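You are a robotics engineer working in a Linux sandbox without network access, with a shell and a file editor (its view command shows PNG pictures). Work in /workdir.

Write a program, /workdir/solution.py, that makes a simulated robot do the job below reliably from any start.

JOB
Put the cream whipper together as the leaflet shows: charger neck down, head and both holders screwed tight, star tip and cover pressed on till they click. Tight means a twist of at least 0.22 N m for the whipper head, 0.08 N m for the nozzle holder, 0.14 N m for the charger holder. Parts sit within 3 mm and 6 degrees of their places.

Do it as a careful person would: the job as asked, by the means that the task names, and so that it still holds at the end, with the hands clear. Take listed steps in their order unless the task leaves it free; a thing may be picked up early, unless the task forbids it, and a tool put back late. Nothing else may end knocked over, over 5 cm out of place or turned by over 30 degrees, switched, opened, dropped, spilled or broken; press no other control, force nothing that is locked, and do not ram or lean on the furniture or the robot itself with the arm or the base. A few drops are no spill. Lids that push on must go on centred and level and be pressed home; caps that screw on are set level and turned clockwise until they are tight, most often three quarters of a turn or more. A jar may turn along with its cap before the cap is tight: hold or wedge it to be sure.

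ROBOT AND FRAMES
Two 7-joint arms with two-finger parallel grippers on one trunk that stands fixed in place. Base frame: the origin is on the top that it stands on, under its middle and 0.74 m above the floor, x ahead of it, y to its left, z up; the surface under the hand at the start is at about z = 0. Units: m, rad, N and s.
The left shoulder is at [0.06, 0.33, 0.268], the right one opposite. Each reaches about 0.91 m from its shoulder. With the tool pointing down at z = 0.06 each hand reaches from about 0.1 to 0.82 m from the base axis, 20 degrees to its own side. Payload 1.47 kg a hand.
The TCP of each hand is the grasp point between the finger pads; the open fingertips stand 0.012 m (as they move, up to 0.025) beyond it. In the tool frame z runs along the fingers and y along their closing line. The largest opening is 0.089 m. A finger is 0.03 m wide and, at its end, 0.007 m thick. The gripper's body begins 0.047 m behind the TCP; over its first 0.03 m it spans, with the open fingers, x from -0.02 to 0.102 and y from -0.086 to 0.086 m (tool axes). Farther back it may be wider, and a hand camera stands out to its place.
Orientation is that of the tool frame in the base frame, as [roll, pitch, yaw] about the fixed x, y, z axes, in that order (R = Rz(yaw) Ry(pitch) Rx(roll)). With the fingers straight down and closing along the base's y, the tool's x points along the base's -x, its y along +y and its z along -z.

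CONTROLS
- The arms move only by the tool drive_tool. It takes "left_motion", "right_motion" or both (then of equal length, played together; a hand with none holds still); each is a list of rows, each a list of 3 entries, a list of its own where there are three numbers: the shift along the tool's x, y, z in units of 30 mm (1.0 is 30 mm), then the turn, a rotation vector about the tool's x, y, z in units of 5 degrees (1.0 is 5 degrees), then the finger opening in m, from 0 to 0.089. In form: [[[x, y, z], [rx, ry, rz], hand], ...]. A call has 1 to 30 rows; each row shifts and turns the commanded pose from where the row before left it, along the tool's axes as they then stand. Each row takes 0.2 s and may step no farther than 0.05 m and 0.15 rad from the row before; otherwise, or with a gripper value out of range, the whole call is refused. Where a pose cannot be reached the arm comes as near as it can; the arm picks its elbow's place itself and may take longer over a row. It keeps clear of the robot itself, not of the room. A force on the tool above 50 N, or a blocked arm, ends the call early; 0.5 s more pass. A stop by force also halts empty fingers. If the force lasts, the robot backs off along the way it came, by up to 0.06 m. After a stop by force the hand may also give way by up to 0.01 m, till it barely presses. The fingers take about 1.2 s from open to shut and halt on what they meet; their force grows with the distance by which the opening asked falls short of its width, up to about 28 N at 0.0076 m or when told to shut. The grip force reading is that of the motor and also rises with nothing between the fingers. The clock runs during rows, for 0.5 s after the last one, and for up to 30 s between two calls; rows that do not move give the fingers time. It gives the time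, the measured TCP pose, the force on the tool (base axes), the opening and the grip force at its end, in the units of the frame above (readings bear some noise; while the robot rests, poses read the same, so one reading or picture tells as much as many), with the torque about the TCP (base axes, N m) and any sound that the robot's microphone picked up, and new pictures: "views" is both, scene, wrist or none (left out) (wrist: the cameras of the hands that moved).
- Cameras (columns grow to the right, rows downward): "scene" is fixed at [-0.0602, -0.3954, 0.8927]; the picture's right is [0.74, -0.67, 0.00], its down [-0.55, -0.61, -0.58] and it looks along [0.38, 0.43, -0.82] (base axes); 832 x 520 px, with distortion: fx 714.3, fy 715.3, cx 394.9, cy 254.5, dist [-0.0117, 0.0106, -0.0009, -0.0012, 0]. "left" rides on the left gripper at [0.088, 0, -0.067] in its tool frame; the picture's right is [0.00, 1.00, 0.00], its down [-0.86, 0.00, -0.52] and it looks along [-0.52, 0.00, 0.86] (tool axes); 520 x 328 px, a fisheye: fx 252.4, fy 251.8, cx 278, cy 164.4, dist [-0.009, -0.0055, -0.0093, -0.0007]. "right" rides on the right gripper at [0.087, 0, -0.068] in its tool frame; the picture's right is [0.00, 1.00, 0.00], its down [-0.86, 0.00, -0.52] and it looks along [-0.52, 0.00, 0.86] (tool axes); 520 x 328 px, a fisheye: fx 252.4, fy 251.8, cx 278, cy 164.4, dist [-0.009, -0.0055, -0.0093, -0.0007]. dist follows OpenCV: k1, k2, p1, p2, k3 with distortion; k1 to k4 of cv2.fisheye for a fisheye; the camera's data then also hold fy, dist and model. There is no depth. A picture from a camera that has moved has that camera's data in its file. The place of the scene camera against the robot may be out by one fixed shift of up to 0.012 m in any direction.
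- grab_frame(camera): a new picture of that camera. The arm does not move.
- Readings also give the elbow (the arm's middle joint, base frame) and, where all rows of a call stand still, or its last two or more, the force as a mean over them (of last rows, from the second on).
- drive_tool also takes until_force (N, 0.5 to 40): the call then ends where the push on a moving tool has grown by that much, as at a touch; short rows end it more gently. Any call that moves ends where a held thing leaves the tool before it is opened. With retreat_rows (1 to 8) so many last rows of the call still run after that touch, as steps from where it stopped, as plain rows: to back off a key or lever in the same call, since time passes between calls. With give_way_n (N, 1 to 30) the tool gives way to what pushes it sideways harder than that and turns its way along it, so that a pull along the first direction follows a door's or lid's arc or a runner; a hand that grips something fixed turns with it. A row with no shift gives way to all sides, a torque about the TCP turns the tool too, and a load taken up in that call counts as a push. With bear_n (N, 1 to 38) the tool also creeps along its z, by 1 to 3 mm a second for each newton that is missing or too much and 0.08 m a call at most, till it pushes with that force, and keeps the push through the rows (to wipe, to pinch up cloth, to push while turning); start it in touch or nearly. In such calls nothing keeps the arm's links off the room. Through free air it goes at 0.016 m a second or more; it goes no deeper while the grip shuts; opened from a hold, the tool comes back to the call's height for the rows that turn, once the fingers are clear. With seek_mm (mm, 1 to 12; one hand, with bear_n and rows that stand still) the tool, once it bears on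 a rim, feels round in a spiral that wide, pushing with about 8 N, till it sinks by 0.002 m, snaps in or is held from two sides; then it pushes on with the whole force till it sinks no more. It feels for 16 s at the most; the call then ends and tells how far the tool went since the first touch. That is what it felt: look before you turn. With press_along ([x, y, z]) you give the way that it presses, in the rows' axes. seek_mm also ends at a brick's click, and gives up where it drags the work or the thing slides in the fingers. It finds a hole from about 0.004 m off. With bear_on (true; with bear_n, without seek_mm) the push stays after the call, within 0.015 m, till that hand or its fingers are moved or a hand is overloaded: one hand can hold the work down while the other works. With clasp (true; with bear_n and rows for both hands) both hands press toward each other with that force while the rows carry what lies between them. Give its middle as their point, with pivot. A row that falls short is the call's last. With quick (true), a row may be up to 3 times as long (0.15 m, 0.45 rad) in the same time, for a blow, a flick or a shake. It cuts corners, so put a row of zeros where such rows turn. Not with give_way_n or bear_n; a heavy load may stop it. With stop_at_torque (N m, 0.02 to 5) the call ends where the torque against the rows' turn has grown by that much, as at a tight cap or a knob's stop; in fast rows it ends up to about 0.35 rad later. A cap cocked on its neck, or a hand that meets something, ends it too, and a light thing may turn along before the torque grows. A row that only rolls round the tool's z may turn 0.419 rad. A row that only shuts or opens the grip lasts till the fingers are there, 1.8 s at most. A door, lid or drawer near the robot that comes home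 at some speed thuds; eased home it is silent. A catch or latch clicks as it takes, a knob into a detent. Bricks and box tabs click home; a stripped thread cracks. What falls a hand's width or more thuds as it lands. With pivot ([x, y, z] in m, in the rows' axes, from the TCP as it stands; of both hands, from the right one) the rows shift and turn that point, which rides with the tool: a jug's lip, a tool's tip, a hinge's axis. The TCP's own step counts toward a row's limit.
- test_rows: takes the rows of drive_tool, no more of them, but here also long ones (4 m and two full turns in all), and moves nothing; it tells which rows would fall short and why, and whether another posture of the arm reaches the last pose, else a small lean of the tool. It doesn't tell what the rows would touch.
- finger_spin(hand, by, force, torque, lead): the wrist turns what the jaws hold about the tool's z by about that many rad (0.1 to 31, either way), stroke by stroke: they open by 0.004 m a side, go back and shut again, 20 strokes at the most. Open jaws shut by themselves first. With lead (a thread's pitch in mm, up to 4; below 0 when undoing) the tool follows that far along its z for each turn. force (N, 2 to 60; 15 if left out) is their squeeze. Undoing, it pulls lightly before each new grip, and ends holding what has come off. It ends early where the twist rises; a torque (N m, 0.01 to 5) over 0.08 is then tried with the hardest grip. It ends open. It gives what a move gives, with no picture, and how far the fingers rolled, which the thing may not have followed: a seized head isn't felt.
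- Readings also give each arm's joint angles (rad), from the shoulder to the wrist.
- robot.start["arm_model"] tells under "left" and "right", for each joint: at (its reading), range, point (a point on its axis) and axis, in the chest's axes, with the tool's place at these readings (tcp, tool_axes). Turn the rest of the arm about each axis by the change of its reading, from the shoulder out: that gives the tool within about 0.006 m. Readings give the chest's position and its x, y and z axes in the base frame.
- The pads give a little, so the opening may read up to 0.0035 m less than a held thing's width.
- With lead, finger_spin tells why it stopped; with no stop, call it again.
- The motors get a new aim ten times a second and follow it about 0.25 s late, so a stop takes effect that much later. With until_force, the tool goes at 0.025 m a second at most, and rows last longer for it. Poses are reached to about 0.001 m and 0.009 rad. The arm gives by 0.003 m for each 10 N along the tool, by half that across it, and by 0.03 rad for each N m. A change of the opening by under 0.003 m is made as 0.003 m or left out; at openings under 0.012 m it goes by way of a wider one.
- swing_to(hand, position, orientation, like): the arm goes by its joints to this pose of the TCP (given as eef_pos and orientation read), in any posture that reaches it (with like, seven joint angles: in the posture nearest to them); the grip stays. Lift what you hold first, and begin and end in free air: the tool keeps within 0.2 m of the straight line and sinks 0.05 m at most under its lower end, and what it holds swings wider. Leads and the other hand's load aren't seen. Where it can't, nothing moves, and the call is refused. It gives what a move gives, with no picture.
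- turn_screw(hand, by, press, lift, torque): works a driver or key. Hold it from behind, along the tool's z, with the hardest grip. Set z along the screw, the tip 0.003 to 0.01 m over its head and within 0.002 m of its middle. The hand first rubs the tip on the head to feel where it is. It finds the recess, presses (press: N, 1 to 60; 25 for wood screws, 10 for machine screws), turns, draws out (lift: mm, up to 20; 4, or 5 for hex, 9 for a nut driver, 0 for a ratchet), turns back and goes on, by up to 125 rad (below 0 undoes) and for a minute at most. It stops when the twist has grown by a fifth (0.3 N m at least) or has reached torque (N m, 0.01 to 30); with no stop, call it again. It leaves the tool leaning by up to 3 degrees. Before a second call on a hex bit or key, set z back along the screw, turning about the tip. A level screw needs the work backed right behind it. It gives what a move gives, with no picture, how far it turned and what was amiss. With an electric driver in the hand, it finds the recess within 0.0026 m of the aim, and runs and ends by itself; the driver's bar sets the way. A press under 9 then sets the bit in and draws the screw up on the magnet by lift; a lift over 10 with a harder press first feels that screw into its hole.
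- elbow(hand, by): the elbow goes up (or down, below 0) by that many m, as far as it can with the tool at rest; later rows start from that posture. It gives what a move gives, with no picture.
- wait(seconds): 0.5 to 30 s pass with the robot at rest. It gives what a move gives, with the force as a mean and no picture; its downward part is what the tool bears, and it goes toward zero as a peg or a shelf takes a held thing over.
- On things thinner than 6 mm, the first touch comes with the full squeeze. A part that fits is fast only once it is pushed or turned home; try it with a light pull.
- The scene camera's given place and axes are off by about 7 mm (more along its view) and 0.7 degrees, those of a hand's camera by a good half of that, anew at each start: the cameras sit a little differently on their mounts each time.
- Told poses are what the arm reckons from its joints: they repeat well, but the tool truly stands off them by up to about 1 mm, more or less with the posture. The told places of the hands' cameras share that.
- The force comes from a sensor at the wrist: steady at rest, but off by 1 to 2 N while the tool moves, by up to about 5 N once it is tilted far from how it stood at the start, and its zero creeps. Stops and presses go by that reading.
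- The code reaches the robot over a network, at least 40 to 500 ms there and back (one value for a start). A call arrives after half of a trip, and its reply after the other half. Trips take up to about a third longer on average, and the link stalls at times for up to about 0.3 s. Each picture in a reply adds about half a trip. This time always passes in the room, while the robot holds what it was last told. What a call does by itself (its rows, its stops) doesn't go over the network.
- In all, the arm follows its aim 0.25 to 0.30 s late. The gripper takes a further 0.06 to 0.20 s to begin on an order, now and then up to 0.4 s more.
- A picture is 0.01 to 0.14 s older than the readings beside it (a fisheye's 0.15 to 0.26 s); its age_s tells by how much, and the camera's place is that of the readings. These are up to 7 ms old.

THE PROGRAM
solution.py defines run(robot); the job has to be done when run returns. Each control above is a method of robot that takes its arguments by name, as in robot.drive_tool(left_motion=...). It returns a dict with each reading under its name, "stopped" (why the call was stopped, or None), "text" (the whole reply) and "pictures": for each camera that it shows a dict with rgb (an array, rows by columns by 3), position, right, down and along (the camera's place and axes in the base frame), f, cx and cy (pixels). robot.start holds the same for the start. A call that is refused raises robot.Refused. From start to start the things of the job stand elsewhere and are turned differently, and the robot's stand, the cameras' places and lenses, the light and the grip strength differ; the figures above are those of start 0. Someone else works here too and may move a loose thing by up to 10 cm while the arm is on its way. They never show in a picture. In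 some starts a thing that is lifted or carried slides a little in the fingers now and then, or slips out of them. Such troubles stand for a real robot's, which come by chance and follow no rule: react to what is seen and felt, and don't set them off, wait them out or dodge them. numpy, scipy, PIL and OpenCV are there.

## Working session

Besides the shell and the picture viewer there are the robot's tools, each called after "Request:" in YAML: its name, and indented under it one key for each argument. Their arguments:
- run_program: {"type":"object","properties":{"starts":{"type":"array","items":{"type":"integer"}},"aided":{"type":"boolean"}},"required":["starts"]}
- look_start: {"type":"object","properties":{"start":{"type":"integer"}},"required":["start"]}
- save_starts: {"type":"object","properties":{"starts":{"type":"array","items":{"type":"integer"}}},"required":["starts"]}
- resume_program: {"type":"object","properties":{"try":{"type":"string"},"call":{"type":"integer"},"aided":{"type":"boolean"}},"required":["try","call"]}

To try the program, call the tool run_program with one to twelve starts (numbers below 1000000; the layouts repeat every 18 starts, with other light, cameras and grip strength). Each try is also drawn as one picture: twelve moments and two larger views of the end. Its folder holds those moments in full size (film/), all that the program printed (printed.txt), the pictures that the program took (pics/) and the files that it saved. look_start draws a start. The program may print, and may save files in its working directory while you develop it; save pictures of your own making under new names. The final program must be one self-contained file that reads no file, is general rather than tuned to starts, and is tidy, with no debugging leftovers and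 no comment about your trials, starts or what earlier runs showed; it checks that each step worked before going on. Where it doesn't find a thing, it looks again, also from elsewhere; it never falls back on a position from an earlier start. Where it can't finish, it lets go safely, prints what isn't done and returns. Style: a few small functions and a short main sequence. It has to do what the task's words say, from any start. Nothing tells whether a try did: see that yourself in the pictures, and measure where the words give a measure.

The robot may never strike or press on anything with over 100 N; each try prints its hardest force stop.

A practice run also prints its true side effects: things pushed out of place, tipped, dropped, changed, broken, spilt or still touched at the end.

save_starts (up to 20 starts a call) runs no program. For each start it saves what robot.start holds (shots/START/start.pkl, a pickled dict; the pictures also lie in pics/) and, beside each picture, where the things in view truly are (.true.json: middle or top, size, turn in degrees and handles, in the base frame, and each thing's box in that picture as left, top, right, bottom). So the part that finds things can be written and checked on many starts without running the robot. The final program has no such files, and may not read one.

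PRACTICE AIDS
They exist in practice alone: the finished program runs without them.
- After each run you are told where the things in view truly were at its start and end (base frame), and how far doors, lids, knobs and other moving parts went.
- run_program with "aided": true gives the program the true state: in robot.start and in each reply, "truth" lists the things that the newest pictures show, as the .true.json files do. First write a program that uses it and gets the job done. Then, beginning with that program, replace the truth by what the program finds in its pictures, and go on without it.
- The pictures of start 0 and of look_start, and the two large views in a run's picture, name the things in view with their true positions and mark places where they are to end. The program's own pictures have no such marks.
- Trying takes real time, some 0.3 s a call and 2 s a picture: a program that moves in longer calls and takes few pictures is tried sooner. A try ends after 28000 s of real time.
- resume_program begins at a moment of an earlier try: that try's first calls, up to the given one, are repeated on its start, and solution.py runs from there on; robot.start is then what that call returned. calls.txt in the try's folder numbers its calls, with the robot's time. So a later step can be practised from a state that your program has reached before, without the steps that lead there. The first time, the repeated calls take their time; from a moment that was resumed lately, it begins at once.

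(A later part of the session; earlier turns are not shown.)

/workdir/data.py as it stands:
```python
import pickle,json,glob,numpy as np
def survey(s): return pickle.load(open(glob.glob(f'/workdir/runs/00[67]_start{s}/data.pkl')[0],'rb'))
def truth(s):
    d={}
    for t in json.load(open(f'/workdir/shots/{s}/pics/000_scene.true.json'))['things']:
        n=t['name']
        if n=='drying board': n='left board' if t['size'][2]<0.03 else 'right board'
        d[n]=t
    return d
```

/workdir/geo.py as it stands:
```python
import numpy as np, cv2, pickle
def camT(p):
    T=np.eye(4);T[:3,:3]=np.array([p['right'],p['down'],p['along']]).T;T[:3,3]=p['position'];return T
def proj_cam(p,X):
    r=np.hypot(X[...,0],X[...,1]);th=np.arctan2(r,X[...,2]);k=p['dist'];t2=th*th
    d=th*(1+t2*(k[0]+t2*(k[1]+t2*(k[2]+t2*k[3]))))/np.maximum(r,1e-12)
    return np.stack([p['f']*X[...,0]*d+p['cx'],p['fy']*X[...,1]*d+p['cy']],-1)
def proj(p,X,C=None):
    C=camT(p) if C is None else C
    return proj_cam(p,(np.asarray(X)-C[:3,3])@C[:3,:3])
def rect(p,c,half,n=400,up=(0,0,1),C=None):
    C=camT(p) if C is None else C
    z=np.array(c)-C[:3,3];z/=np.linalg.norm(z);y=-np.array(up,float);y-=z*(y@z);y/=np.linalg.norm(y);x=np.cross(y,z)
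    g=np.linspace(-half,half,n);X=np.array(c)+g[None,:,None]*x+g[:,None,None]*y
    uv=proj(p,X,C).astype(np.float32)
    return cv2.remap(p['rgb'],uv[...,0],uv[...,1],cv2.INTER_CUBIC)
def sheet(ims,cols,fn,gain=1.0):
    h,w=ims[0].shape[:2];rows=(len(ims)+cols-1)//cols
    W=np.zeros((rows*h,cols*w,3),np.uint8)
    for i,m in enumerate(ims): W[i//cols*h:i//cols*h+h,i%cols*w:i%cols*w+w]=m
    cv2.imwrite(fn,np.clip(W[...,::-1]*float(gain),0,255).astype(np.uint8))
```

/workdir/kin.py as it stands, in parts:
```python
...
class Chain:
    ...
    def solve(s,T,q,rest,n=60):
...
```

View /workdir/v/a.png

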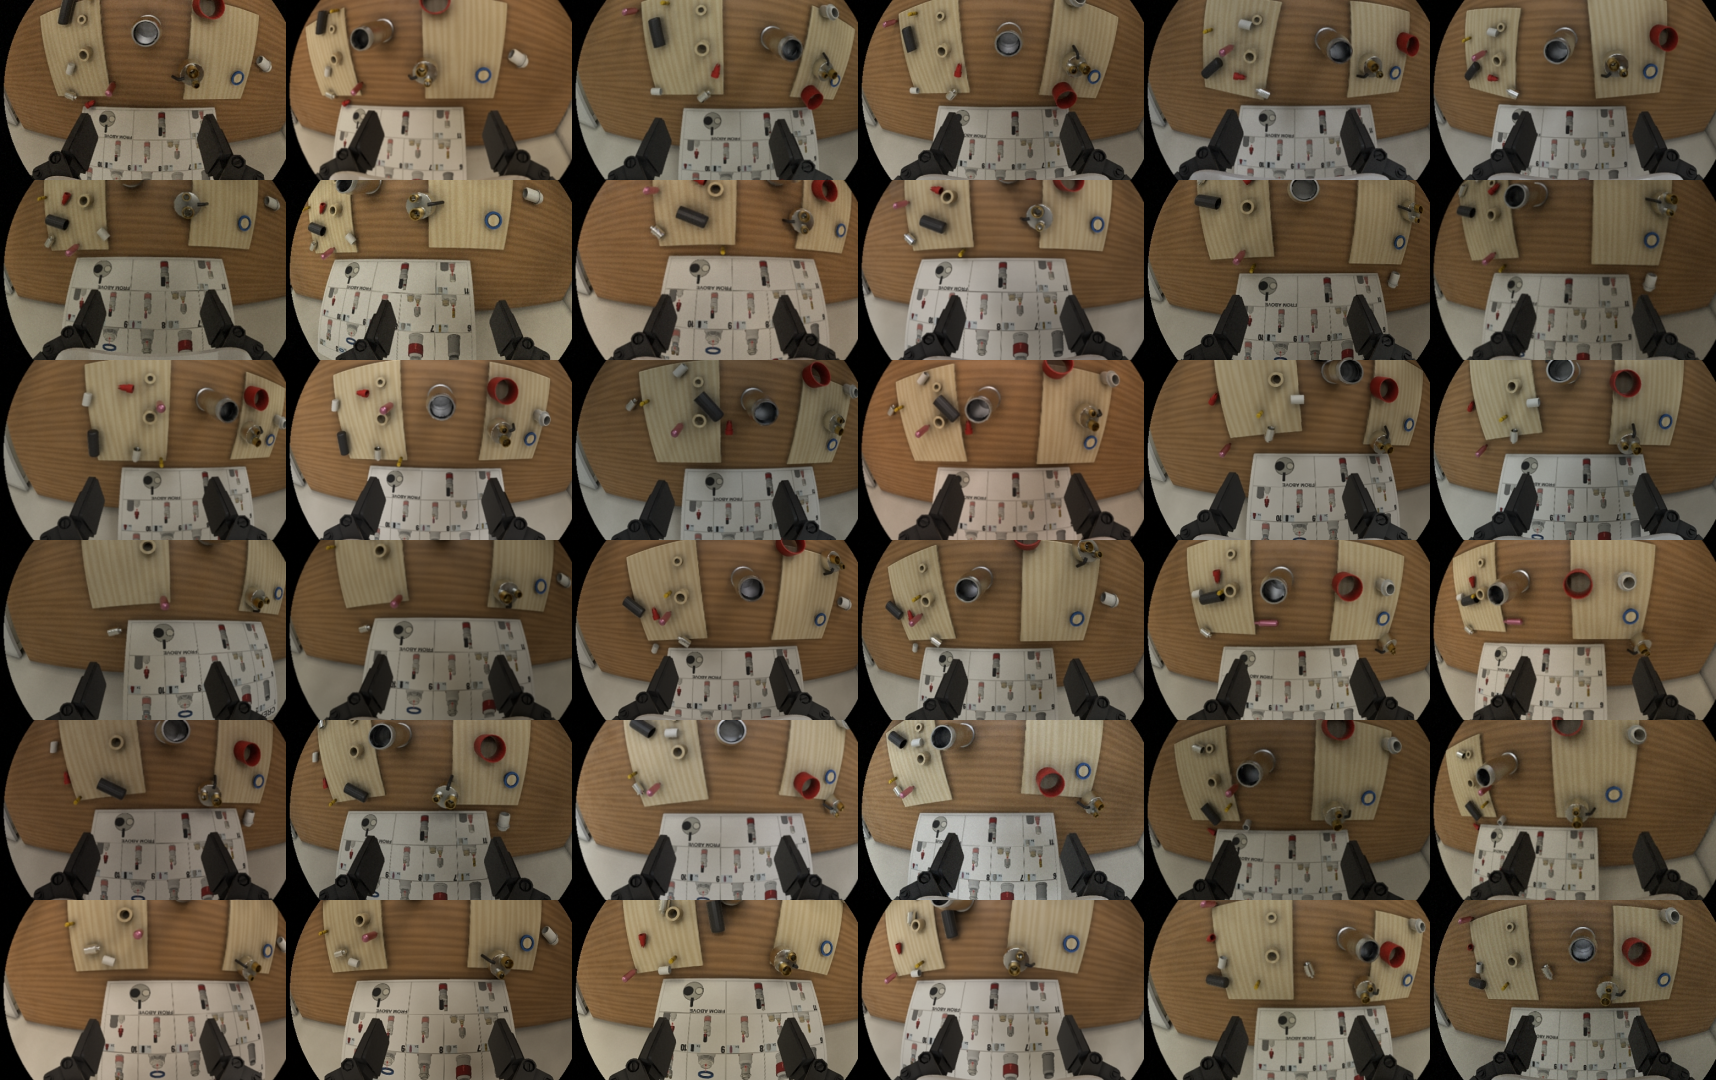

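```bash
cd /workdir; mkdir -p src; cat > src/a_geometry.py <<'E'
import cv2
import numpy as np
from scipy import ndimage
from scipy.spatial.transform import Rotation

MM = 0.001
X, Y, Z = np.eye(3)
inv, norm, rad = np.linalg.inv, np.linalg.norm, np.radians
RNG = np.random.default_rng(0)


# ---------------------------------------------------------------- geometry

def turn(vector):
    return Rotation.from_rotvec(vector).as_matrix()


def frame(origin=(0, 0, 0), axes=np.eye(3)):
    pose = np.eye(4)
    pose[:3, :3], pose[:3, 3] = axes, origin
    return pose


def unit(vector):
    return vector / np.maximum(norm(vector, axis=-1, keepdims=True), 1e-12)


def axes_from(z, x):
    """Axes with the given z, and with x as near to the given x as can be."""
    z = unit(np.asarray(z, float))
    y = unit(np.cross(z, x))
    return np.array([np.cross(y, z), y, z]).T


def heading(angle):
    return np.stack([np.cos(angle), np.sin(angle), 0 * angle], -1)


def place(pose, points):
    return points @ np.swapaxes(pose[..., :3, :3], -1, -2) + pose[..., None, :3, 3]


def shifted(pose, by):
    return frame(pose[:3, 3] + by, pose[:3, :3])


def twisted(pose, twist, about=None):
    """The pose shifted by twist[:3] and turned by twist[3:] about a point."""
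    about = pose[:3, 3] if about is None else about
    return frame(about + twist[:3], turn(twist[3:])) @ frame(-about) @ pose


def grid(*ranges):
    return np.stack(np.meshgrid(*ranges, indexing="ij"), -1)


def spread(a, b, step):
    """Evenly spaced points between a and b."""
    count = max(1, round(norm(b - a) / step))
    return a + (b - a) * (np.arange(count)[:, None] + 0.5) / count


class Lathe:
    """A turned solid. Its outline is (radius, height) in mm, counterclockwise."""
    CELL, MARGIN = 0.2 * MM, 4 * MM

    def __init__(self, *outline):
        self.outline = np.array(outline, float) * MM
        self.sides = [(a, b) for a, b in zip(self.outline, np.roll(self.outline, -1, 0)) if a[0] + b[0] > 0]
        self.radius, self.height = self.outline.max(0)
        self.low = np.array([0, self.outline[:, 1].min() - self.MARGIN])
        cells = grid(*[np.arange(a, b + self.MARGIN, self.CELL) for a, b in zip(self.low, self.outline.max(0))])
        gap, inside = np.inf, False
        for a, b in self.sides:
            along = np.clip((cells - a) @ (b - a) / ((b - a) @ (b - a)), 0, 1)[..., None]
            gap = np.minimum(gap, norm(cells - a - along * (b - a), axis=-1))
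            if a[1] != b[1]:
                wall = np.interp(cells[..., 1], *np.array(sorted([a[::-1].tolist(), b[::-1].tolist()])).T)
                inside ^= ((a[1] > cells[..., 1]) != (b[1] > cells[..., 1])) & (cells[..., 0] < wall)
        self.field = np.where(inside, -gap, gap)
        self.surface = np.vstack([self.ring(r, z, 4 * MM) for a, b in self.sides for r, z in spread(a, b, 4 * MM)])

    @staticmethod
    def ring(radius, height, step):
        count = int(np.clip(2 * np.pi * radius / step, 8, 48))
        return heading(np.arange(count) * 2 * np.pi / count) * radius + height * Z

    def gap(self, points):
        cell = (np.stack([np.hypot(points[..., 0], points[..., 1]), points[..., 2]], -1) - self.low) / self.CELL
        near = np.clip(cell, 0, np.array(self.field.shape) - 1)
        index = (near + 0.5).astype(int)
        return self.field[index[..., 0], index[..., 1]] + norm(cell - near, axis=-1) * self.CELL

    def contour(self, eye, step=2 * MM):
        """Points and tangents of the rims and the outline as seen from eye."""
        normals = [unit(np.array([b[1] - a[1], a[0] - b[0]])) for a, b in self.sides]
        reach, bearing = np.hypot(*eye[:2]), np.arctan2(eye[1], eye[0])
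        points, tangents = [], []
        for k, ((a, b), normal) in enumerate(zip(self.sides, normals)):
            level = normal @ (a - [0, eye[2]])
            if abs(level) < abs(normal[0]) * reach and normal @ [1, 0] > 0:
                for out in heading(bearing + np.array([1, -1]) * np.arccos(level / (normal[0] * reach))):
                    line = spread(a, b, step) @ [out, Z]
                    points.append(line)
                    tangents.append(np.tile(unit((b - a) @ [out, Z]), (len(line), 1)))
            before = normals[k - 1]
            if a[0] > 0 and before[0] * normal[1] > before[1] * normal[0]:
                rim = self.ring(*a, step)
                sight = np.c_[rim[:, :2] @ eye[:2] / a[0] - a[0], np.full(len(rim), eye[2] - a[1])]
                faces = (sight @ before > 0).astype(int) + (sight @ normal > 0)
                rim = rim[(faces == 1) | (faces == 2) & (before @ normal < 0.5)]
                points.append(rim)
                tangents.append(unit(np.cross(Z, rim)))
        return np.vstack(points), np.vstack(tangents)


class Box:
    """A block between two corners, in mm."""

    def __init__(self, low, high):
        self.low, self.high = np.array(low) * MM, np.array(high) * MM

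    @property
    def surface(self):
        cells = grid(*[np.linspace(a, b, 2 + int((b - a) / 0.012)) for a, b in zip(self.low, self.high)]).reshape(-1, 3)
        return cells[self.gap(cells) > -1e-6]

    def gap(self, points):
        out = np.maximum(self.low - points, points - self.high)
        return norm(np.maximum(out, 0), axis=-1) + np.minimum(out.max(-1), 0)

    def contour(self, eye, step=8 * MM):
        """Points and tangents of those edges of the top face that stand against the background."""
        corners = np.array([self.low, self.high])[[[0, 0, 1], [1, 0, 1], [1, 1, 1], [0, 1, 1]], range(3)]
        points, tangents = [np.zeros((0, 3))], [np.zeros((0, 3))]
        for a, b in zip(corners, np.roll(corners, -1, 0)):
            if np.cross(b - a, Z) @ (eye - a) < 0 < eye[2] - a[2]:
                points.append(spread(a, b, step))
                tangents.append(np.tile(unit(b - a), (len(points[-1]), 1)))
        return np.vstack(points), np.vstack(tangents)


class Thing:
    """Solids, each with its own frame, that move as one."""

    def __init__(self, name, solids, pose=np.eye(4)):
        self.name, self.solids, self.pose = name, solids, pose
        self.surface = np.vstack([place(at, solid.surface) for solid, at in solids])
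        self.middle = (self.surface.min(0) + self.surface.max(0)) / 2
        self.size = norm(self.surface - self.middle, axis=1).max() + 3 * MM

    def at(self, pose):
        other = copy.copy(self)
        other.pose = pose
        return other

    @property
    def centre(self):
        return self.pose[:3, :3] @ self.middle + self.pose[:3, 3]

    @property
    def axis(self):
        return self.pose[:3, 2]

    def gap(self, points, within=0.03):
        """How far the points lie from the thing; far ones count as `within`."""
        gaps = np.full(points.shape[:-1], float(within))
        near = ((points - self.centre) ** 2).sum(-1) < (self.size + within) ** 2
        if near.any():
            gaps[near] = np.min([solid.gap(place(inv(self.pose @ at), points[near])) for solid, at in self.solids], 0)
        return np.minimum(gaps, within)

    def contour(self, eye):
        points, tangents = [], []
        for solid, at in self.solids:
            pose = self.pose @ at
            p, t = solid.contour((eye - pose[:3, 3]) @ pose[:3, :3])
            points.append(place(pose, p))
            tangents.append(t @ pose[:3, :3].T)
        return np.vstack(points), np.vstack(tangents)
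E
sed -i '1i import copy\n' src/a_geometry.py
cat > src/b_shapes.py <<'E'


# ---------------------------------------------------------------- the things of the job

HERE = np.eye(4)


def mm(x=0, y=0, z=0, axes=np.eye(3)):
    return frame(np.array([x, y, z]) * MM, axes)


def rod(a, b, radius):
    a, b = np.array(a, float), np.array(b, float)
    length = norm(b - a)
    return Lathe((0, 0), (radius, 0), (radius, length), (0, length)), mm(*a, axes_from(b - a, X))


def pipe(inner, outer, low, high):
    return Lathe((inner, low), (outer, low), (outer, high), (inner, high))


BOARD = (Box((-135, -100, 0), (135, 100, 9)), HERE)
LEFT_BOARD = Thing("left board", [BOARD])
RIGHT_BOARD = Thing("right board", [BOARD])
LEAFLET = Thing("leaflet", [(Box((0, -210, -4), (300, 210, 0)), mm(0, 0, 3, turn(-rad(60) * Y)))])


def fingertip(opening):
    """How far the fingertips stand beyond the TCP."""
    return np.sqrt(0.055 ** 2 - (opening / 2 - 0.009) ** 2) - 0.030


@functools.cache
def gripper(opening_mm):
    half, tip = opening_mm / 2, fingertip(opening_mm * MM) / MM
    finger = [(Box((-15, half, tip - 40), (15, half + 7, tip)), HERE),
              (Box((-12, half + 7, tip - 40), (12, half + 13, tip - 10)), HERE),
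              (Box((-8, -9, 0), (8, 6, 47)), mm(0, half + 9, tip - 41, axes_from([0, 1, -1.05], X))),
              (Box((-13, -7, 0), (13, 7, 55)), mm(0, half + 8, tip - 41, axes_from([0, 12 - half, -tip - 30], X)))]
    body = [Box((-28, -53, -100), (28, 53, -45)), Box((-36, -50, -150), (36, 50, -100)),
            Box((-58, -18, -120), (-28, 18, -78)), Box((70, -14, -100), (108, 14, -68)), Box((36, -6, -125), (70, 6, -85))]
    mirror = frame(axes=turn(np.pi * Z))
    return Thing("hand", finger + [(box, mirror @ at) for box, at in finger] + [(box, HERE) for box in body])
E
sed -i '1a import functools' src/a_geometry.py
cat > src/c_vision.py <<'E'


# ---------------------------------------------------------------- pictures

class Camera:
    """What is learnt about one hand camera: its place on the tool and its colours."""

    def __init__(self):
        self.error = np.eye(4)


class View:
    """One picture of a hand camera."""

    def __init__(self, picture, camera, tool, opening):
        self.lens, self.camera = picture, camera
        self.told = frame(picture["position"], Rotation.from_matrix(
            np.array([picture[key] for key in ("right", "down", "along")]).T).as_matrix())
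        self.offset = np.zeros(3)
        self.light = np.log(cv2.GaussianBlur(picture["rgb"].astype(np.float32), (0, 0), 0.7) + 20)
        tone = self.light @ np.float32([[0.5, 1.4, 0.6], [0.5, -1.4, 0.6], [0.3, 0, -1.2]])
        self.slopes = [cv2.Sobel(tone, -1, 1 - k, k, scale=1 / 8) for k in (0, 1)]
        self.hand = gripper(round(opening / MM)).at(tool)

    @property
    def pose(self):
        return shifted(self.told @ self.camera.error, self.offset)

    @property
    def eye(self):
        return self.pose[:3, 3]

    def pixel(self, points):
        """Where the points show; far outside the picture if they are out of the lens's circle."""
        pose, lens = self.pose, self.lens
        local = (points - pose[:3, 3]) @ pose[:3, :3]
        aside = np.hypot(local[..., 0], local[..., 1])
        angle = np.arctan2(aside, local[..., 2])
        scale = angle * np.polyval([*lens["dist"][::-1], 1], angle ** 2) / np.maximum(aside, 1e-9)
        pixels = local[..., :2] * scale[..., None] * [lens["f"], lens["fy"]] + [lens["cx"], lens["cy"]]
        return np.where(angle[..., None] < 1.03, pixels, -99)

    @functools.cached_property
    def clear(self):
        """The pixels that the camera's own hand does not cover."""
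        mask = np.zeros(self.light.shape[:2], np.uint8)
        for box, at in self.hand.solids[:9]:
            pixels = self.pixel(place(self.hand.pose @ at, box.surface))
            pixels = pixels[pixels[:, 0] > -99]
            if len(pixels) > 2:
                cv2.fillConvexPoly(mask, cv2.convexHull(pixels.round().astype(np.int32)), 1)
        mask[[0, -1]] = mask[:, [0, -1]] = 1
        return cv2.distanceTransform(1 - mask, cv2.DIST_L2, 3)

    @staticmethod
    def sample(image, pixels):
        flat = pixels.reshape(-1, 2).astype(np.float32)
        rows = np.resize(flat, (len(flat) // 1024 + 1, 1024, 2))
        values = cv2.remap(image, rows, None, cv2.INTER_LINEAR).reshape(-1, *image.shape[2:])
        return values[:len(flat)].reshape(*pixels.shape[:-1], *image.shape[2:])

    def hidden(self, points, things):
        """Which of the points lie behind one of the things."""
        towards, hidden = unit(self.eye - points), np.zeros(len(points), bool)
        for thing in things:
            along = ((thing.centre - points) * towards).sum(1)
            near = (norm(points + along[:, None] * towards - thing.centre, axis=1) < thing.size) & ~hidden
            if near.any():
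                steps = np.linspace(0, 1, 40) ** 1.6
                first = np.maximum(along[near] - thing.size, 0.7 * MM)
                last = np.clip(along[near] + thing.size, 0.7 * MM, norm(self.eye - points[near], axis=1) - 0.02)
                path = (first[:, None] + (last - first)[:, None] * steps)[..., None] * towards[near, None]
                hidden[near] = thing.gap(points[near, None] + path, 0).min(1) < -0.15 * MM
        return hidden


class Edges:
    """The edges that a view shows across a thing's expected contour, up to `reach` pixels from it."""

    def __init__(self, view, thing, others, reach, margin=3):
        self.view, self.thing = view, thing
        points, tangents = thing.contour(view.eye)
        keep = view.sample(view.clear, view.pixel(points)) > margin
        keep[keep] = ~view.hidden(points[keep], [thing, *others])
        self.points, tangents = points[keep], tangents[keep]
        self.pixels = view.pixel(self.points)
        rate = (view.pixel(self.points[:, None] + 1e-5 * np.eye(3)) - self.pixels[:, None]) / 1e-5
        along = unit(np.einsum("nk,nkp->np", tangents, rate))
        self.across = along @ [[0, 1], [-1, 0]]
        self.rate = np.einsum("nkp,np->nk", rate, self.across)
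        steps = np.arange(-reach - 1, reach + 1.1, 0.5)
        spots = (self.pixels[:, None, None] + steps[:, None, None] * self.across[:, None, None]
                 + np.array([[-1.2], [0], [1.2]]) * along[:, None, None])
        slope = np.stack([view.sample(image, spots).mean(2) for image in view.slopes], -1)
        strength = norm(np.einsum("nscp,np->nsc", slope, self.across), axis=-1)
        aslant = norm(np.einsum("nscp,np->nsc", slope, along), axis=-1)
        before, here, after = strength[:, :-2], strength[:, 1:-1], strength[:, 2:]
        peak = (here > before) & (here >= after)
        self.offsets = steps[1:-1] + peak * 0.25 * (after - before) / np.maximum(2 * here - before - after, 1e-9)
        clean = np.maximum(here - 1.5 * aslant[:, 1:-1], 0) ** 2
        self.weights = peak * clean / (clean + 0.035 ** 2)

    def nearest(self, expected, width):
        """For each point, where its edge lies and how far that can be trusted."""
        share = self.weights * np.exp(-0.5 * ((self.offsets - expected[:, None]) / width) ** 2)
        total = share.sum(1)
        return (share * self.offsets).sum(1) / np.maximum(total, 1e-9), total / (total + 0.3)

    def match(self):
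        return (self.weights * np.exp(-0.5 * (self.offsets / 0.8) ** 2)).max(1, initial=0)


FREE = np.array([0.01, 0.01, 0.01, 0.3, 0.3, 0.3])
LEVEL = np.array([0.01, 0.01, 0, 0, 0, 0.3])


def fit(views, loose, others=(), reaches=(6, 3, 2), mounts=0, drift=0):
    """Move the things in `loose` (thing: how far it may shift and turn) till their contours lie on the pictures' edges.

    With `mounts` the cameras may also move on their tools, and with `drift` each picture's place may shift by that much.
    Returns how well each thing matches, from 0 to 1.
    """
    things, cameras = list(loose), list(dict.fromkeys(view.camera for view in views))
    slack = np.concatenate([*loose.values(), np.tile(mounts * np.array([4 * MM] * 3 + [0.01] * 3), len(cameras)),
                            np.tile([drift] * 3 + [0] * 3, len(views))])
    moved = np.zeros(len(slack))
    for reach in reaches:
        found = [Edges(view, thing, [other for other in (*things, *others) if other is not thing], reach, reach + 1)
                 for thing in things for view in views]
        blocks = []
        for edges in found:
            block = np.zeros((len(edges.points), len(slack) // 6, 6))
            pose, rate = edges.view.pose, edges.rate
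            block[:, things.index(edges.thing)] = np.c_[rate, np.cross(edges.points - edges.thing.centre, rate)]
            block[:, len(things) + cameras.index(edges.view.camera)] = -np.c_[
                rate @ pose[:3, :3], np.cross(edges.points - pose[:3, 3], rate) @ pose[:3, :3]]
            block[:, len(things) + len(cameras) + views.index(edges.view), :3] = -rate
            blocks.append(block.reshape(-1, len(slack))[:, slack > 0] * slack[slack > 0])
        rates, step = np.vstack(blocks), np.zeros((slack > 0).sum())
        for width in np.geomspace(reach * 0.6, max(0.6, reach * 0.2), 8):
            seen, trust = map(np.concatenate, zip(*[e.nearest(b @ step, width) for e, b in zip(found, blocks)]))
            weighed = rates.T * trust / (3 * width ** 2)
            step = np.linalg.solve(weighed @ rates + np.eye(len(step)), weighed @ seen - moved[slack > 0])
        change = np.zeros(len(slack))
        change[slack > 0] = step
        moved += change
        twists = iter((change * slack).reshape(-1, 6))
        for thing, twist in zip(things, twists):
            thing.pose = twisted(thing.pose, twist, thing.centre)
        for camera, twist in zip(cameras, twists):
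            camera.error = camera.error @ frame(twist[:3], turn(twist[3:]))
        for view, twist in zip(views, twists):
            view.offset = view.offset + twist[:3]
    return [match(views, thing, [other for other in (*things, *others) if other is not thing]) for thing in things]


def match(views, thing, others=()):
    values = np.concatenate([Edges(view, thing, others, 2).match() for view in views])
    return values.sum() / (len(values) + 10)
E
cat > build.sh <<'E'
#!/bin/bash
cat /workdir/src/*.py > /workdir/whip.py
E
chmod +x build.sh; ./build.sh
cat > dev.py <<'E'
from whip import *
from data import *
import geo,time
np.set_printoptions(precision=2,suppress=True,linewidth=200)
def views_of(P,cams=None):
    cams=cams or {'left':Camera(),'right':Camera()}
    return [View(q['pic'],cams[q['h']],q['T'],q['r'][q['h']+'_opening'] if 'r' in q else 0.089) for q in P],cams
def overlay(view,things,c=None,half=None,n=400,others=(),gamma=0.7):
    rgb=(255*(view.lens['rgb']/255.)**gamma).astype(np.uint8)
    if c is None: k=2;o=np.zeros(2);im=cv2.resize(rgb,None,fx=2,fy=2,interpolation=cv2.INTER_CUBIC);f=lambda p:(p+0.5)*2-0.5
    else:
        pc=view.pixel(np.array(c,float));k=n/2/(half*252/norm(view.eye-c))
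        M=np.array([[k,0,n/2-k*pc[0]],[0,k,n/2-k*pc[1]]]);im=cv2.warpAffine(rgb,M,(n,n),flags=cv2.INTER_CUBIC);f=lambda p:p*k+M[:,2]
    for t in things:
        e=Edges(view,t,[o for o in (*things,*others) if o is not t],2)
        for p,m in zip(f(e.pixels),e.match()):
            cv2.circle(im,tuple(np.round(p*16).astype(int)),14,(0,255,0) if m>0.4 else (255,0,255),-1,cv2.LINE_AA,4)
    return im
def furniture_truth(s):
    t=truth(s);out=[]
    for th in(LEFT_BOARD,RIGHT_BOARD): out.append(th.at(frame(t[th.name]['centre'][:2]+[0],turn(Z*rad(t[th.name]['yaw']+90)))))
    l=t['leaflet'];out.append(LEAFLET.at(frame(l['centre'][:2]+[0],turn(Z*rad(l['yaw']+90)))@mm(-96.5)))
    return out
E
python3 - <<'E'
from dev import *
for s in (0,7,13):
    V,c=views_of(survey(s));F=furniture_truth(s);F0=[f.pose for f in F]
    t=time.time()
    m=fit(V,{F[0]:LEVEL,F[1]:LEVEL,F[2]:FREE},reaches=(14,8,4,2,2),mounts=1)
    print(s,np.array(m),time.time()-t)
    for f,p in zip(F,F0): print('  ',f.name,(f.pose[:3,3]-p[:3,3])*1e3,np.degrees(Rotation.from_matrix(f.pose[:3,:3]@p[:3,:3].T).as_rotvec()))
    for h in c: print('  ',h,c[h].error[:3,3]*1e3,np.degrees(Rotation.from_matrix(c[h].error[:3,:3]).as_rotvec()))
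    m=fit(V,{F[0]:LEVEL,F[1]:LEVEL,F[2]:FREE},reaches=(2,2),mounts=1,drift=0.001);print(np.array(m));print(np.array([v.offset for v in V]).T*1e3)
    if s==0:
        ims=[overlay(V[i],F) for i in (0,9)]
        for im,i in zip(ims,(0,9)): im[cv2.Canny(cv2.resize((V[i].clear>0).astype(np.uint8)*255,None,fx=2,fy=2),50,100)>0]=(255,255,0)
        geo.sheet(ims,1,'v/a.png')
E
```

```text
0 [0.72 0.75 0.82] 0.574000358581543
   left board [-1.39  0.03  0.  ] [0.  0.  0.2]
   right board [0.26 0.08 0.  ] [0.   0.   0.29]
   leaflet [-1.24  1.37  2.43] [-0.38 -0.26 -0.02]
   left [5.02 7.79 0.23] [ 0.04  0.51 -0.06]
   right [6.62 4.55 2.96] [ 0.26 -0.08 -0.39]
[0.75 0.78 0.86]
[[-0.35 -0.58 -0.33 -0.48  0.04 -0.54 -0.76  0.12  0.87 -0.18 -0.02  0.77 -0.05  0.5   0.79  0.19]
 [ 0.66 -0.66 -0.16 -0.38 -0.64  0.36 -0.21 -0.39 -0.12  0.24 -0.05  0.    0.67  0.15 -0.32  0.85]
 [-0.14 -0.34 -0.01  0.07  0.82 -0.02 -0.37 -0.24 -0.2   0.23  0.27  0.03  0.2  -0.45  0.23 -0.01]]
7 [0.75 0.84 0.87] 0.5897681713104248
   left board [-0.13  0.07  0.  ] [ 0.    0.   -0.01]
   right board [0.63 0.67 0.  ] [0.  0.  0.5]
   leaflet [-0.88  0.64  2.4 ] [-0.01 -0.37  0.15]
   left [-2.9   3.9   3.62] [0.16 0.15 0.08]
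   right [ 2.23 -1.98  2.84] [-0.14  0.01 -0.03]
[0.76 0.88 0.9 ]
[[ 0.14 -0.33 -0.45  0.06 -0.19 -0.21 -0.02 -0.06  0.23 -0.17 -0.32  0.32 -0.15  0.09  0.95  0.11]
 [-0.23 -0.39 -0.2   0.22 -0.68 -0.47 -0.25 -0.    0.54 -0.22  0.06  0.23  0.11  1.4  -0.23  0.13]
 [ 0.04  0.18  0.32  0.11  0.42 -0.37 -0.4  -0.17 -0.32  0.18  0.04  0.61  0.4  -0.6  -0.29  0.13]]
13 [0.74 0.84 0.86] 0.5426688194274902
   left board [ 0.09 -0.79  0.  ] [0.  0.  0.3]
   right board [-0.39 -0.48  0.  ] [0.   0.   0.01]
   leaflet [-0.59 -1.73  3.89] [-0.08 -0.12  0.08]
   left [-0.68  3.49 -0.77] [-0.17 -0.14  0.04]
   right [-0.53  2.43  1.32] [-0.24  0.47 -0.16]
[0.77 0.85 0.91]
[[ 0.9  -0.4  -0.13  0.1   0.17  0.6   0.26 -0.01  0.08 -0.24 -0.32 -0.12  0.13 -0.82 -0.52  0.3 ]
 [-0.07  0.12 -0.07  0.08 -0.16 -0.32  0.35 -0.32  0.06  0.39 -0.19 -0.44  0.3   0.37 -0.36  0.27]
 [-0.36  0.23 -0.18 -0.09  0.22 -0.48  0.81  0.25 -0.21  0.64  0.04  0.18  0.32 -0.67 -0.53  0.38]]
```

View /workdir/v/a.png

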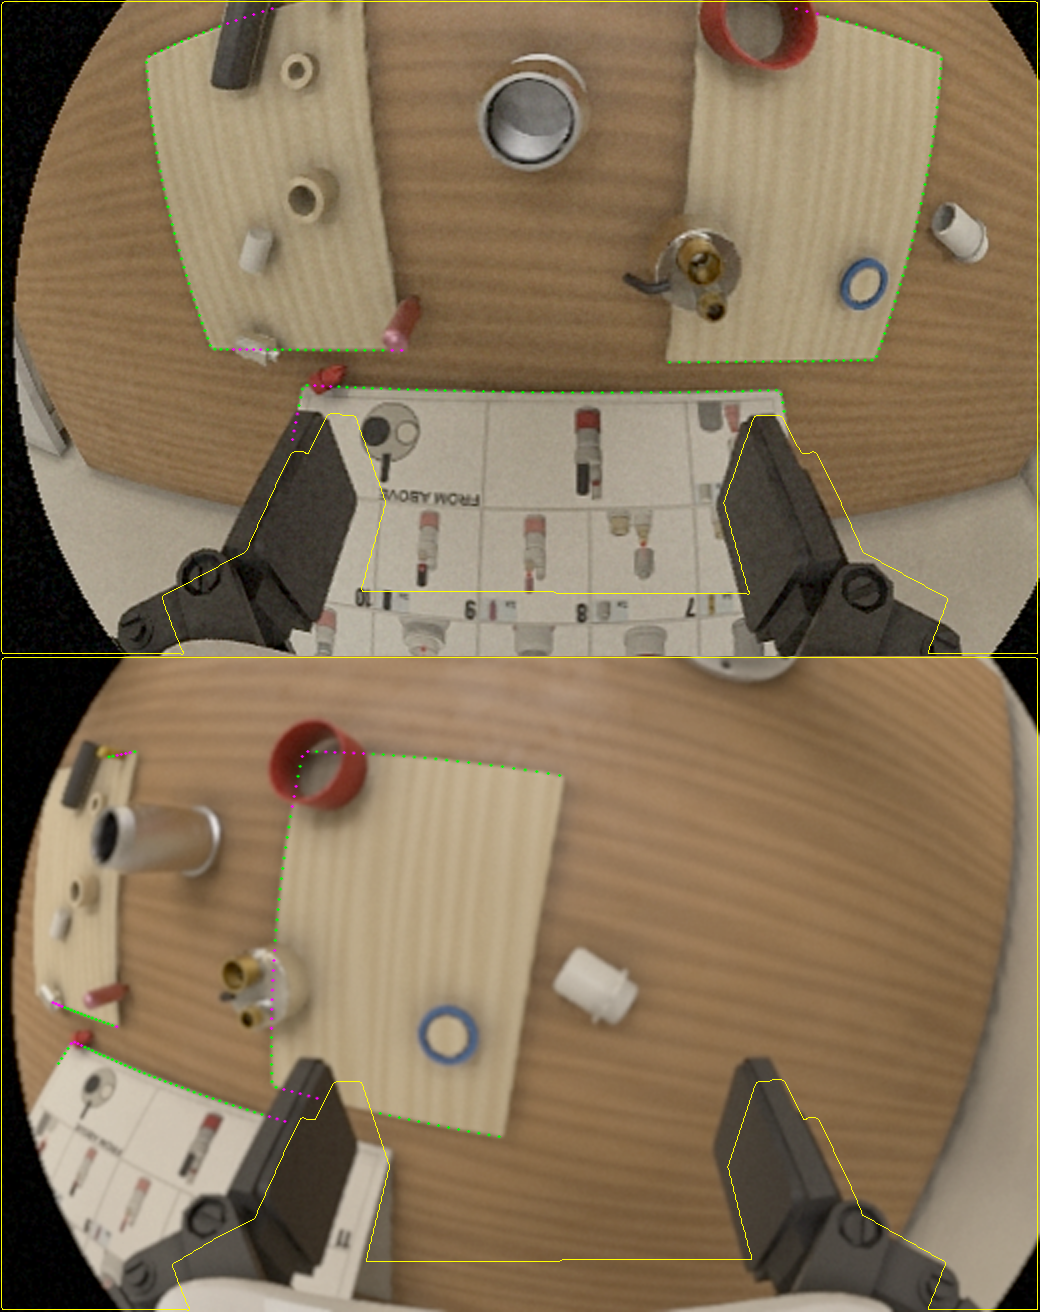

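```bash
cd /workdir; ls; cat build.sh; cat src/a_geometry.py; cat src/b_shapes.py
```

```text
__pycache__
build.sh
data.py
dev.py
exp.py
geo.py
kin.py
lib0.py
pics
runs
shots
solution.py
src
start0
survey_exp.py
v
whip.py
#!/bin/bash
cat /workdir/src/*.py > /workdir/whip.py
import copy
import functools

import cv2
import numpy as np
from scipy import ndimage
from scipy.spatial.transform import Rotation

MM = 0.001
X, Y, Z = np.eye(3)
inv, norm, rad = np.linalg.inv, np.linalg.norm, np.radians
RNG = np.random.default_rng(0)


# ---------------------------------------------------------------- geometry

def turn(vector):
    return Rotation.from_rotvec(vector).as_matrix()


def frame(origin=(0, 0, 0), axes=np.eye(3)):
    pose = np.eye(4)
    pose[:3, :3], pose[:3, 3] = axes, origin
    return pose


def unit(vector):
    return vector / np.maximum(norm(vector, axis=-1, keepdims=True), 1e-12)


def axes_from(z, x):
    """Axes with the given z, and with x as near to the given x as can be."""
    z = unit(np.asarray(z, float))
    y = unit(np.cross(z, x))
    return np.array([np.cross(y, z), y, z]).T


def heading(angle):
    return np.stack([np.cos(angle), np.sin(angle), 0 * angle], -1)


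def place(pose, points):
    return points @ np.swapaxes(pose[..., :3, :3], -1, -2) + pose[..., None, :3, 3]


def shifted(pose, by):
    return frame(pose[:3, 3] + by, pose[:3, :3])


def twisted(pose, twist, about=None):
    """The pose shifted by twist[:3] and turned by twist[3:] about a point."""
    about = pose[:3, 3] if about is None else about
    return frame(about + twist[:3], turn(twist[3:])) @ frame(-about) @ pose


def grid(*ranges):
    return np.stack(np.meshgrid(*ranges, indexing="ij"), -1)


def spread(a, b, step):
    """Evenly spaced points between a and b."""
    count = max(1, round(norm(b - a) / step))
    return a + (b - a) * (np.arange(count)[:, None] + 0.5) / count


class Lathe:
    """A turned solid. Its outline is (radius, height) in mm, counterclockwise."""
    CELL, MARGIN = 0.2 * MM, 4 * MM

    def __init__(self, *outline):
        self.outline = np.array(outline, float) * MM
        self.sides = [(a, b) for a, b in zip(self.outline, np.roll(self.outline, -1, 0)) if a[0] + b[0] > 0]
        self.radius, self.height = self.outline.max(0)
        self.low = np.array([0, self.outline[:, 1].min() - self.MARGIN])
        cells = grid(*[np.arange(a, b + self.MARGIN, self.CELL) for a, b in zip(self.low, self.outline.max(0))])
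        gap, inside = np.inf, False
        for a, b in self.sides:
            along = np.clip((cells - a) @ (b - a) / ((b - a) @ (b - a)), 0, 1)[..., None]
            gap = np.minimum(gap, norm(cells - a - along * (b - a), axis=-1))
            if a[1] != b[1]:
                wall = np.interp(cells[..., 1], *np.array(sorted([a[::-1].tolist(), b[::-1].tolist()])).T)
                inside ^= ((a[1] > cells[..., 1]) != (b[1] > cells[..., 1])) & (cells[..., 0] < wall)
        self.field = np.where(inside, -gap, gap)
        self.surface = np.vstack([self.ring(r, z, 4 * MM) for a, b in self.sides for r, z in spread(a, b, 4 * MM)])

    @staticmethod
    def ring(radius, height, step):
        count = int(np.clip(2 * np.pi * radius / step, 8, 48))
        return heading(np.arange(count) * 2 * np.pi / count) * radius + height * Z

    def gap(self, points):
        cell = (np.stack([np.hypot(points[..., 0], points[..., 1]), points[..., 2]], -1) - self.low) / self.CELL
        near = np.clip(cell, 0, np.array(self.field.shape) - 1)
        index = (near + 0.5).astype(int)
        return self.field[index[..., 0], index[..., 1]] + norm(cell - near, axis=-1) * self.CELL

    def contour(self, eye, step=2 * MM):
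        """Points and tangents of the rims and the outline as seen from eye."""
        normals = [unit(np.array([b[1] - a[1], a[0] - b[0]])) for a, b in self.sides]
        reach, bearing = np.hypot(*eye[:2]), np.arctan2(eye[1], eye[0])
        points, tangents = [], []
        for k, ((a, b), normal) in enumerate(zip(self.sides, normals)):
            level = normal @ (a - [0, eye[2]])
            if abs(level) < abs(normal[0]) * reach and normal @ [1, 0] > 0:
                for out in heading(bearing + np.array([1, -1]) * np.arccos(level / (normal[0] * reach))):
                    line = spread(a, b, step) @ [out, Z]
                    points.append(line)
                    tangents.append(np.tile(unit((b - a) @ [out, Z]), (len(line), 1)))
            before = normals[k - 1]
            if a[0] > 0 and before[0] * normal[1] > before[1] * normal[0]:
                rim = self.ring(*a, step)
                sight = np.c_[rim[:, :2] @ eye[:2] / a[0] - a[0], np.full(len(rim), eye[2] - a[1])]
                faces = (sight @ before > 0).astype(int) + (sight @ normal > 0)
                rim = rim[(faces == 1) | (faces == 2) & (before @ normal < 0.5)]
                points.append(rim)
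                tangents.append(unit(np.cross(Z, rim)))
        return np.vstack(points), np.vstack(tangents)


class Box:
    """A block between two corners, in mm."""

    def __init__(self, low, high):
        self.low, self.high = np.array(low) * MM, np.array(high) * MM

    @property
    def surface(self):
        cells = grid(*[np.linspace(a, b, 2 + int((b - a) / 0.012)) for a, b in zip(self.low, self.high)]).reshape(-1, 3)
        return cells[self.gap(cells) > -1e-6]

    def gap(self, points):
        out = np.maximum(self.low - points, points - self.high)
        return norm(np.maximum(out, 0), axis=-1) + np.minimum(out.max(-1), 0)

    def contour(self, eye, step=8 * MM):
        """Points and tangents of those edges of the top face that stand against the background."""
        corners = np.array([self.low, self.high])[[[0, 0, 1], [1, 0, 1], [1, 1, 1], [0, 1, 1]], range(3)]
        points, tangents = [np.zeros((0, 3))], [np.zeros((0, 3))]
        for a, b in zip(corners, np.roll(corners, -1, 0)):
            if np.cross(b - a, Z) @ (eye - a) < 0 < eye[2] - a[2]:
                points.append(spread(a, b, step))
                tangents.append(np.tile(unit(b - a), (len(points[-1]), 1)))
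        return np.vstack(points), np.vstack(tangents)


class Thing:
    """Solids, each with its own frame, that move as one."""

    def __init__(self, name, solids, pose=np.eye(4)):
        self.name, self.solids, self.pose = name, solids, pose
        self.surface = np.vstack([place(at, solid.surface) for solid, at in solids])
        self.middle = (self.surface.min(0) + self.surface.max(0)) / 2
        self.size = norm(self.surface - self.middle, axis=1).max() + 3 * MM

    def at(self, pose):
        other = copy.copy(self)
        other.pose = pose
        return other

    @property
    def centre(self):
        return self.pose[:3, :3] @ self.middle + self.pose[:3, 3]

    @property
    def axis(self):
        return self.pose[:3, 2]

    def gap(self, points, within=0.03):
        """How far the points lie from the thing; far ones count as `within`."""
        gaps = np.full(points.shape[:-1], float(within))
        near = ((points - self.centre) ** 2).sum(-1) < (self.size + within) ** 2
        if near.any():
            gaps[near] = np.min([solid.gap(place(inv(self.pose @ at), points[near])) for solid, at in self.solids], 0)
        return np.minimum(gaps, within)

    def contour(self, eye):
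        points, tangents = [], []
        for solid, at in self.solids:
            pose = self.pose @ at
            p, t = solid.contour((eye - pose[:3, 3]) @ pose[:3, :3])
            points.append(place(pose, p))
            tangents.append(t @ pose[:3, :3].T)
        return np.vstack(points), np.vstack(tangents)


# ---------------------------------------------------------------- the things of the job

HERE = np.eye(4)


def mm(x=0, y=0, z=0, axes=np.eye(3)):
    return frame(np.array([x, y, z]) * MM, axes)


def rod(a, b, radius):
    a, b = np.array(a, float), np.array(b, float)
    length = norm(b - a)
    return Lathe((0, 0), (radius, 0), (radius, length), (0, length)), mm(*a, axes_from(b - a, X))


def pipe(inner, outer, low, high):
    return Lathe((inner, low), (outer, low), (outer, high), (inner, high))


BOARD = (Box((-135, -100, 0), (135, 100, 9)), HERE)
LEFT_BOARD = Thing("left board", [BOARD])
RIGHT_BOARD = Thing("right board", [BOARD])
LEAFLET = Thing("leaflet", [(Box((0, -210, -4), (300, 210, 0)), mm(0, 0, 3, turn(-rad(60) * Y)))])


def fingertip(opening):
    """How far the fingertips stand beyond the TCP."""
    return np.sqrt(0.055 ** 2 - (opening / 2 - 0.009) ** 2) - 0.030


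@functools.cache
def gripper(opening_mm):
    half, tip = opening_mm / 2, fingertip(opening_mm * MM) / MM
    finger = [(Box((-15, half, tip - 40), (15, half + 7, tip)), HERE),
              (Box((-12, half + 7, tip - 40), (12, half + 13, tip - 10)), HERE),
              (Box((-8, -9, 0), (8, 6, 47)), mm(0, half + 9, tip - 41, axes_from([0, 1, -1.05], X))),
              (Box((-13, -7, 0), (13, 7, 55)), mm(0, half + 8, tip - 41, axes_from([0, 12 - half, -tip - 30], X)))]
    body = [Box((-28, -53, -100), (28, 53, -45)), Box((-36, -50, -150), (36, 50, -100)),
            Box((-58, -18, -120), (-28, 18, -78)), Box((70, -14, -100), (108, 14, -68)), Box((36, -6, -125), (70, 6, -85))]
    mirror = frame(axes=turn(np.pi * Z))
    return Thing("hand", finger + [(box, mirror @ at) for box, at in finger] + [(box, HERE) for box in body])
```

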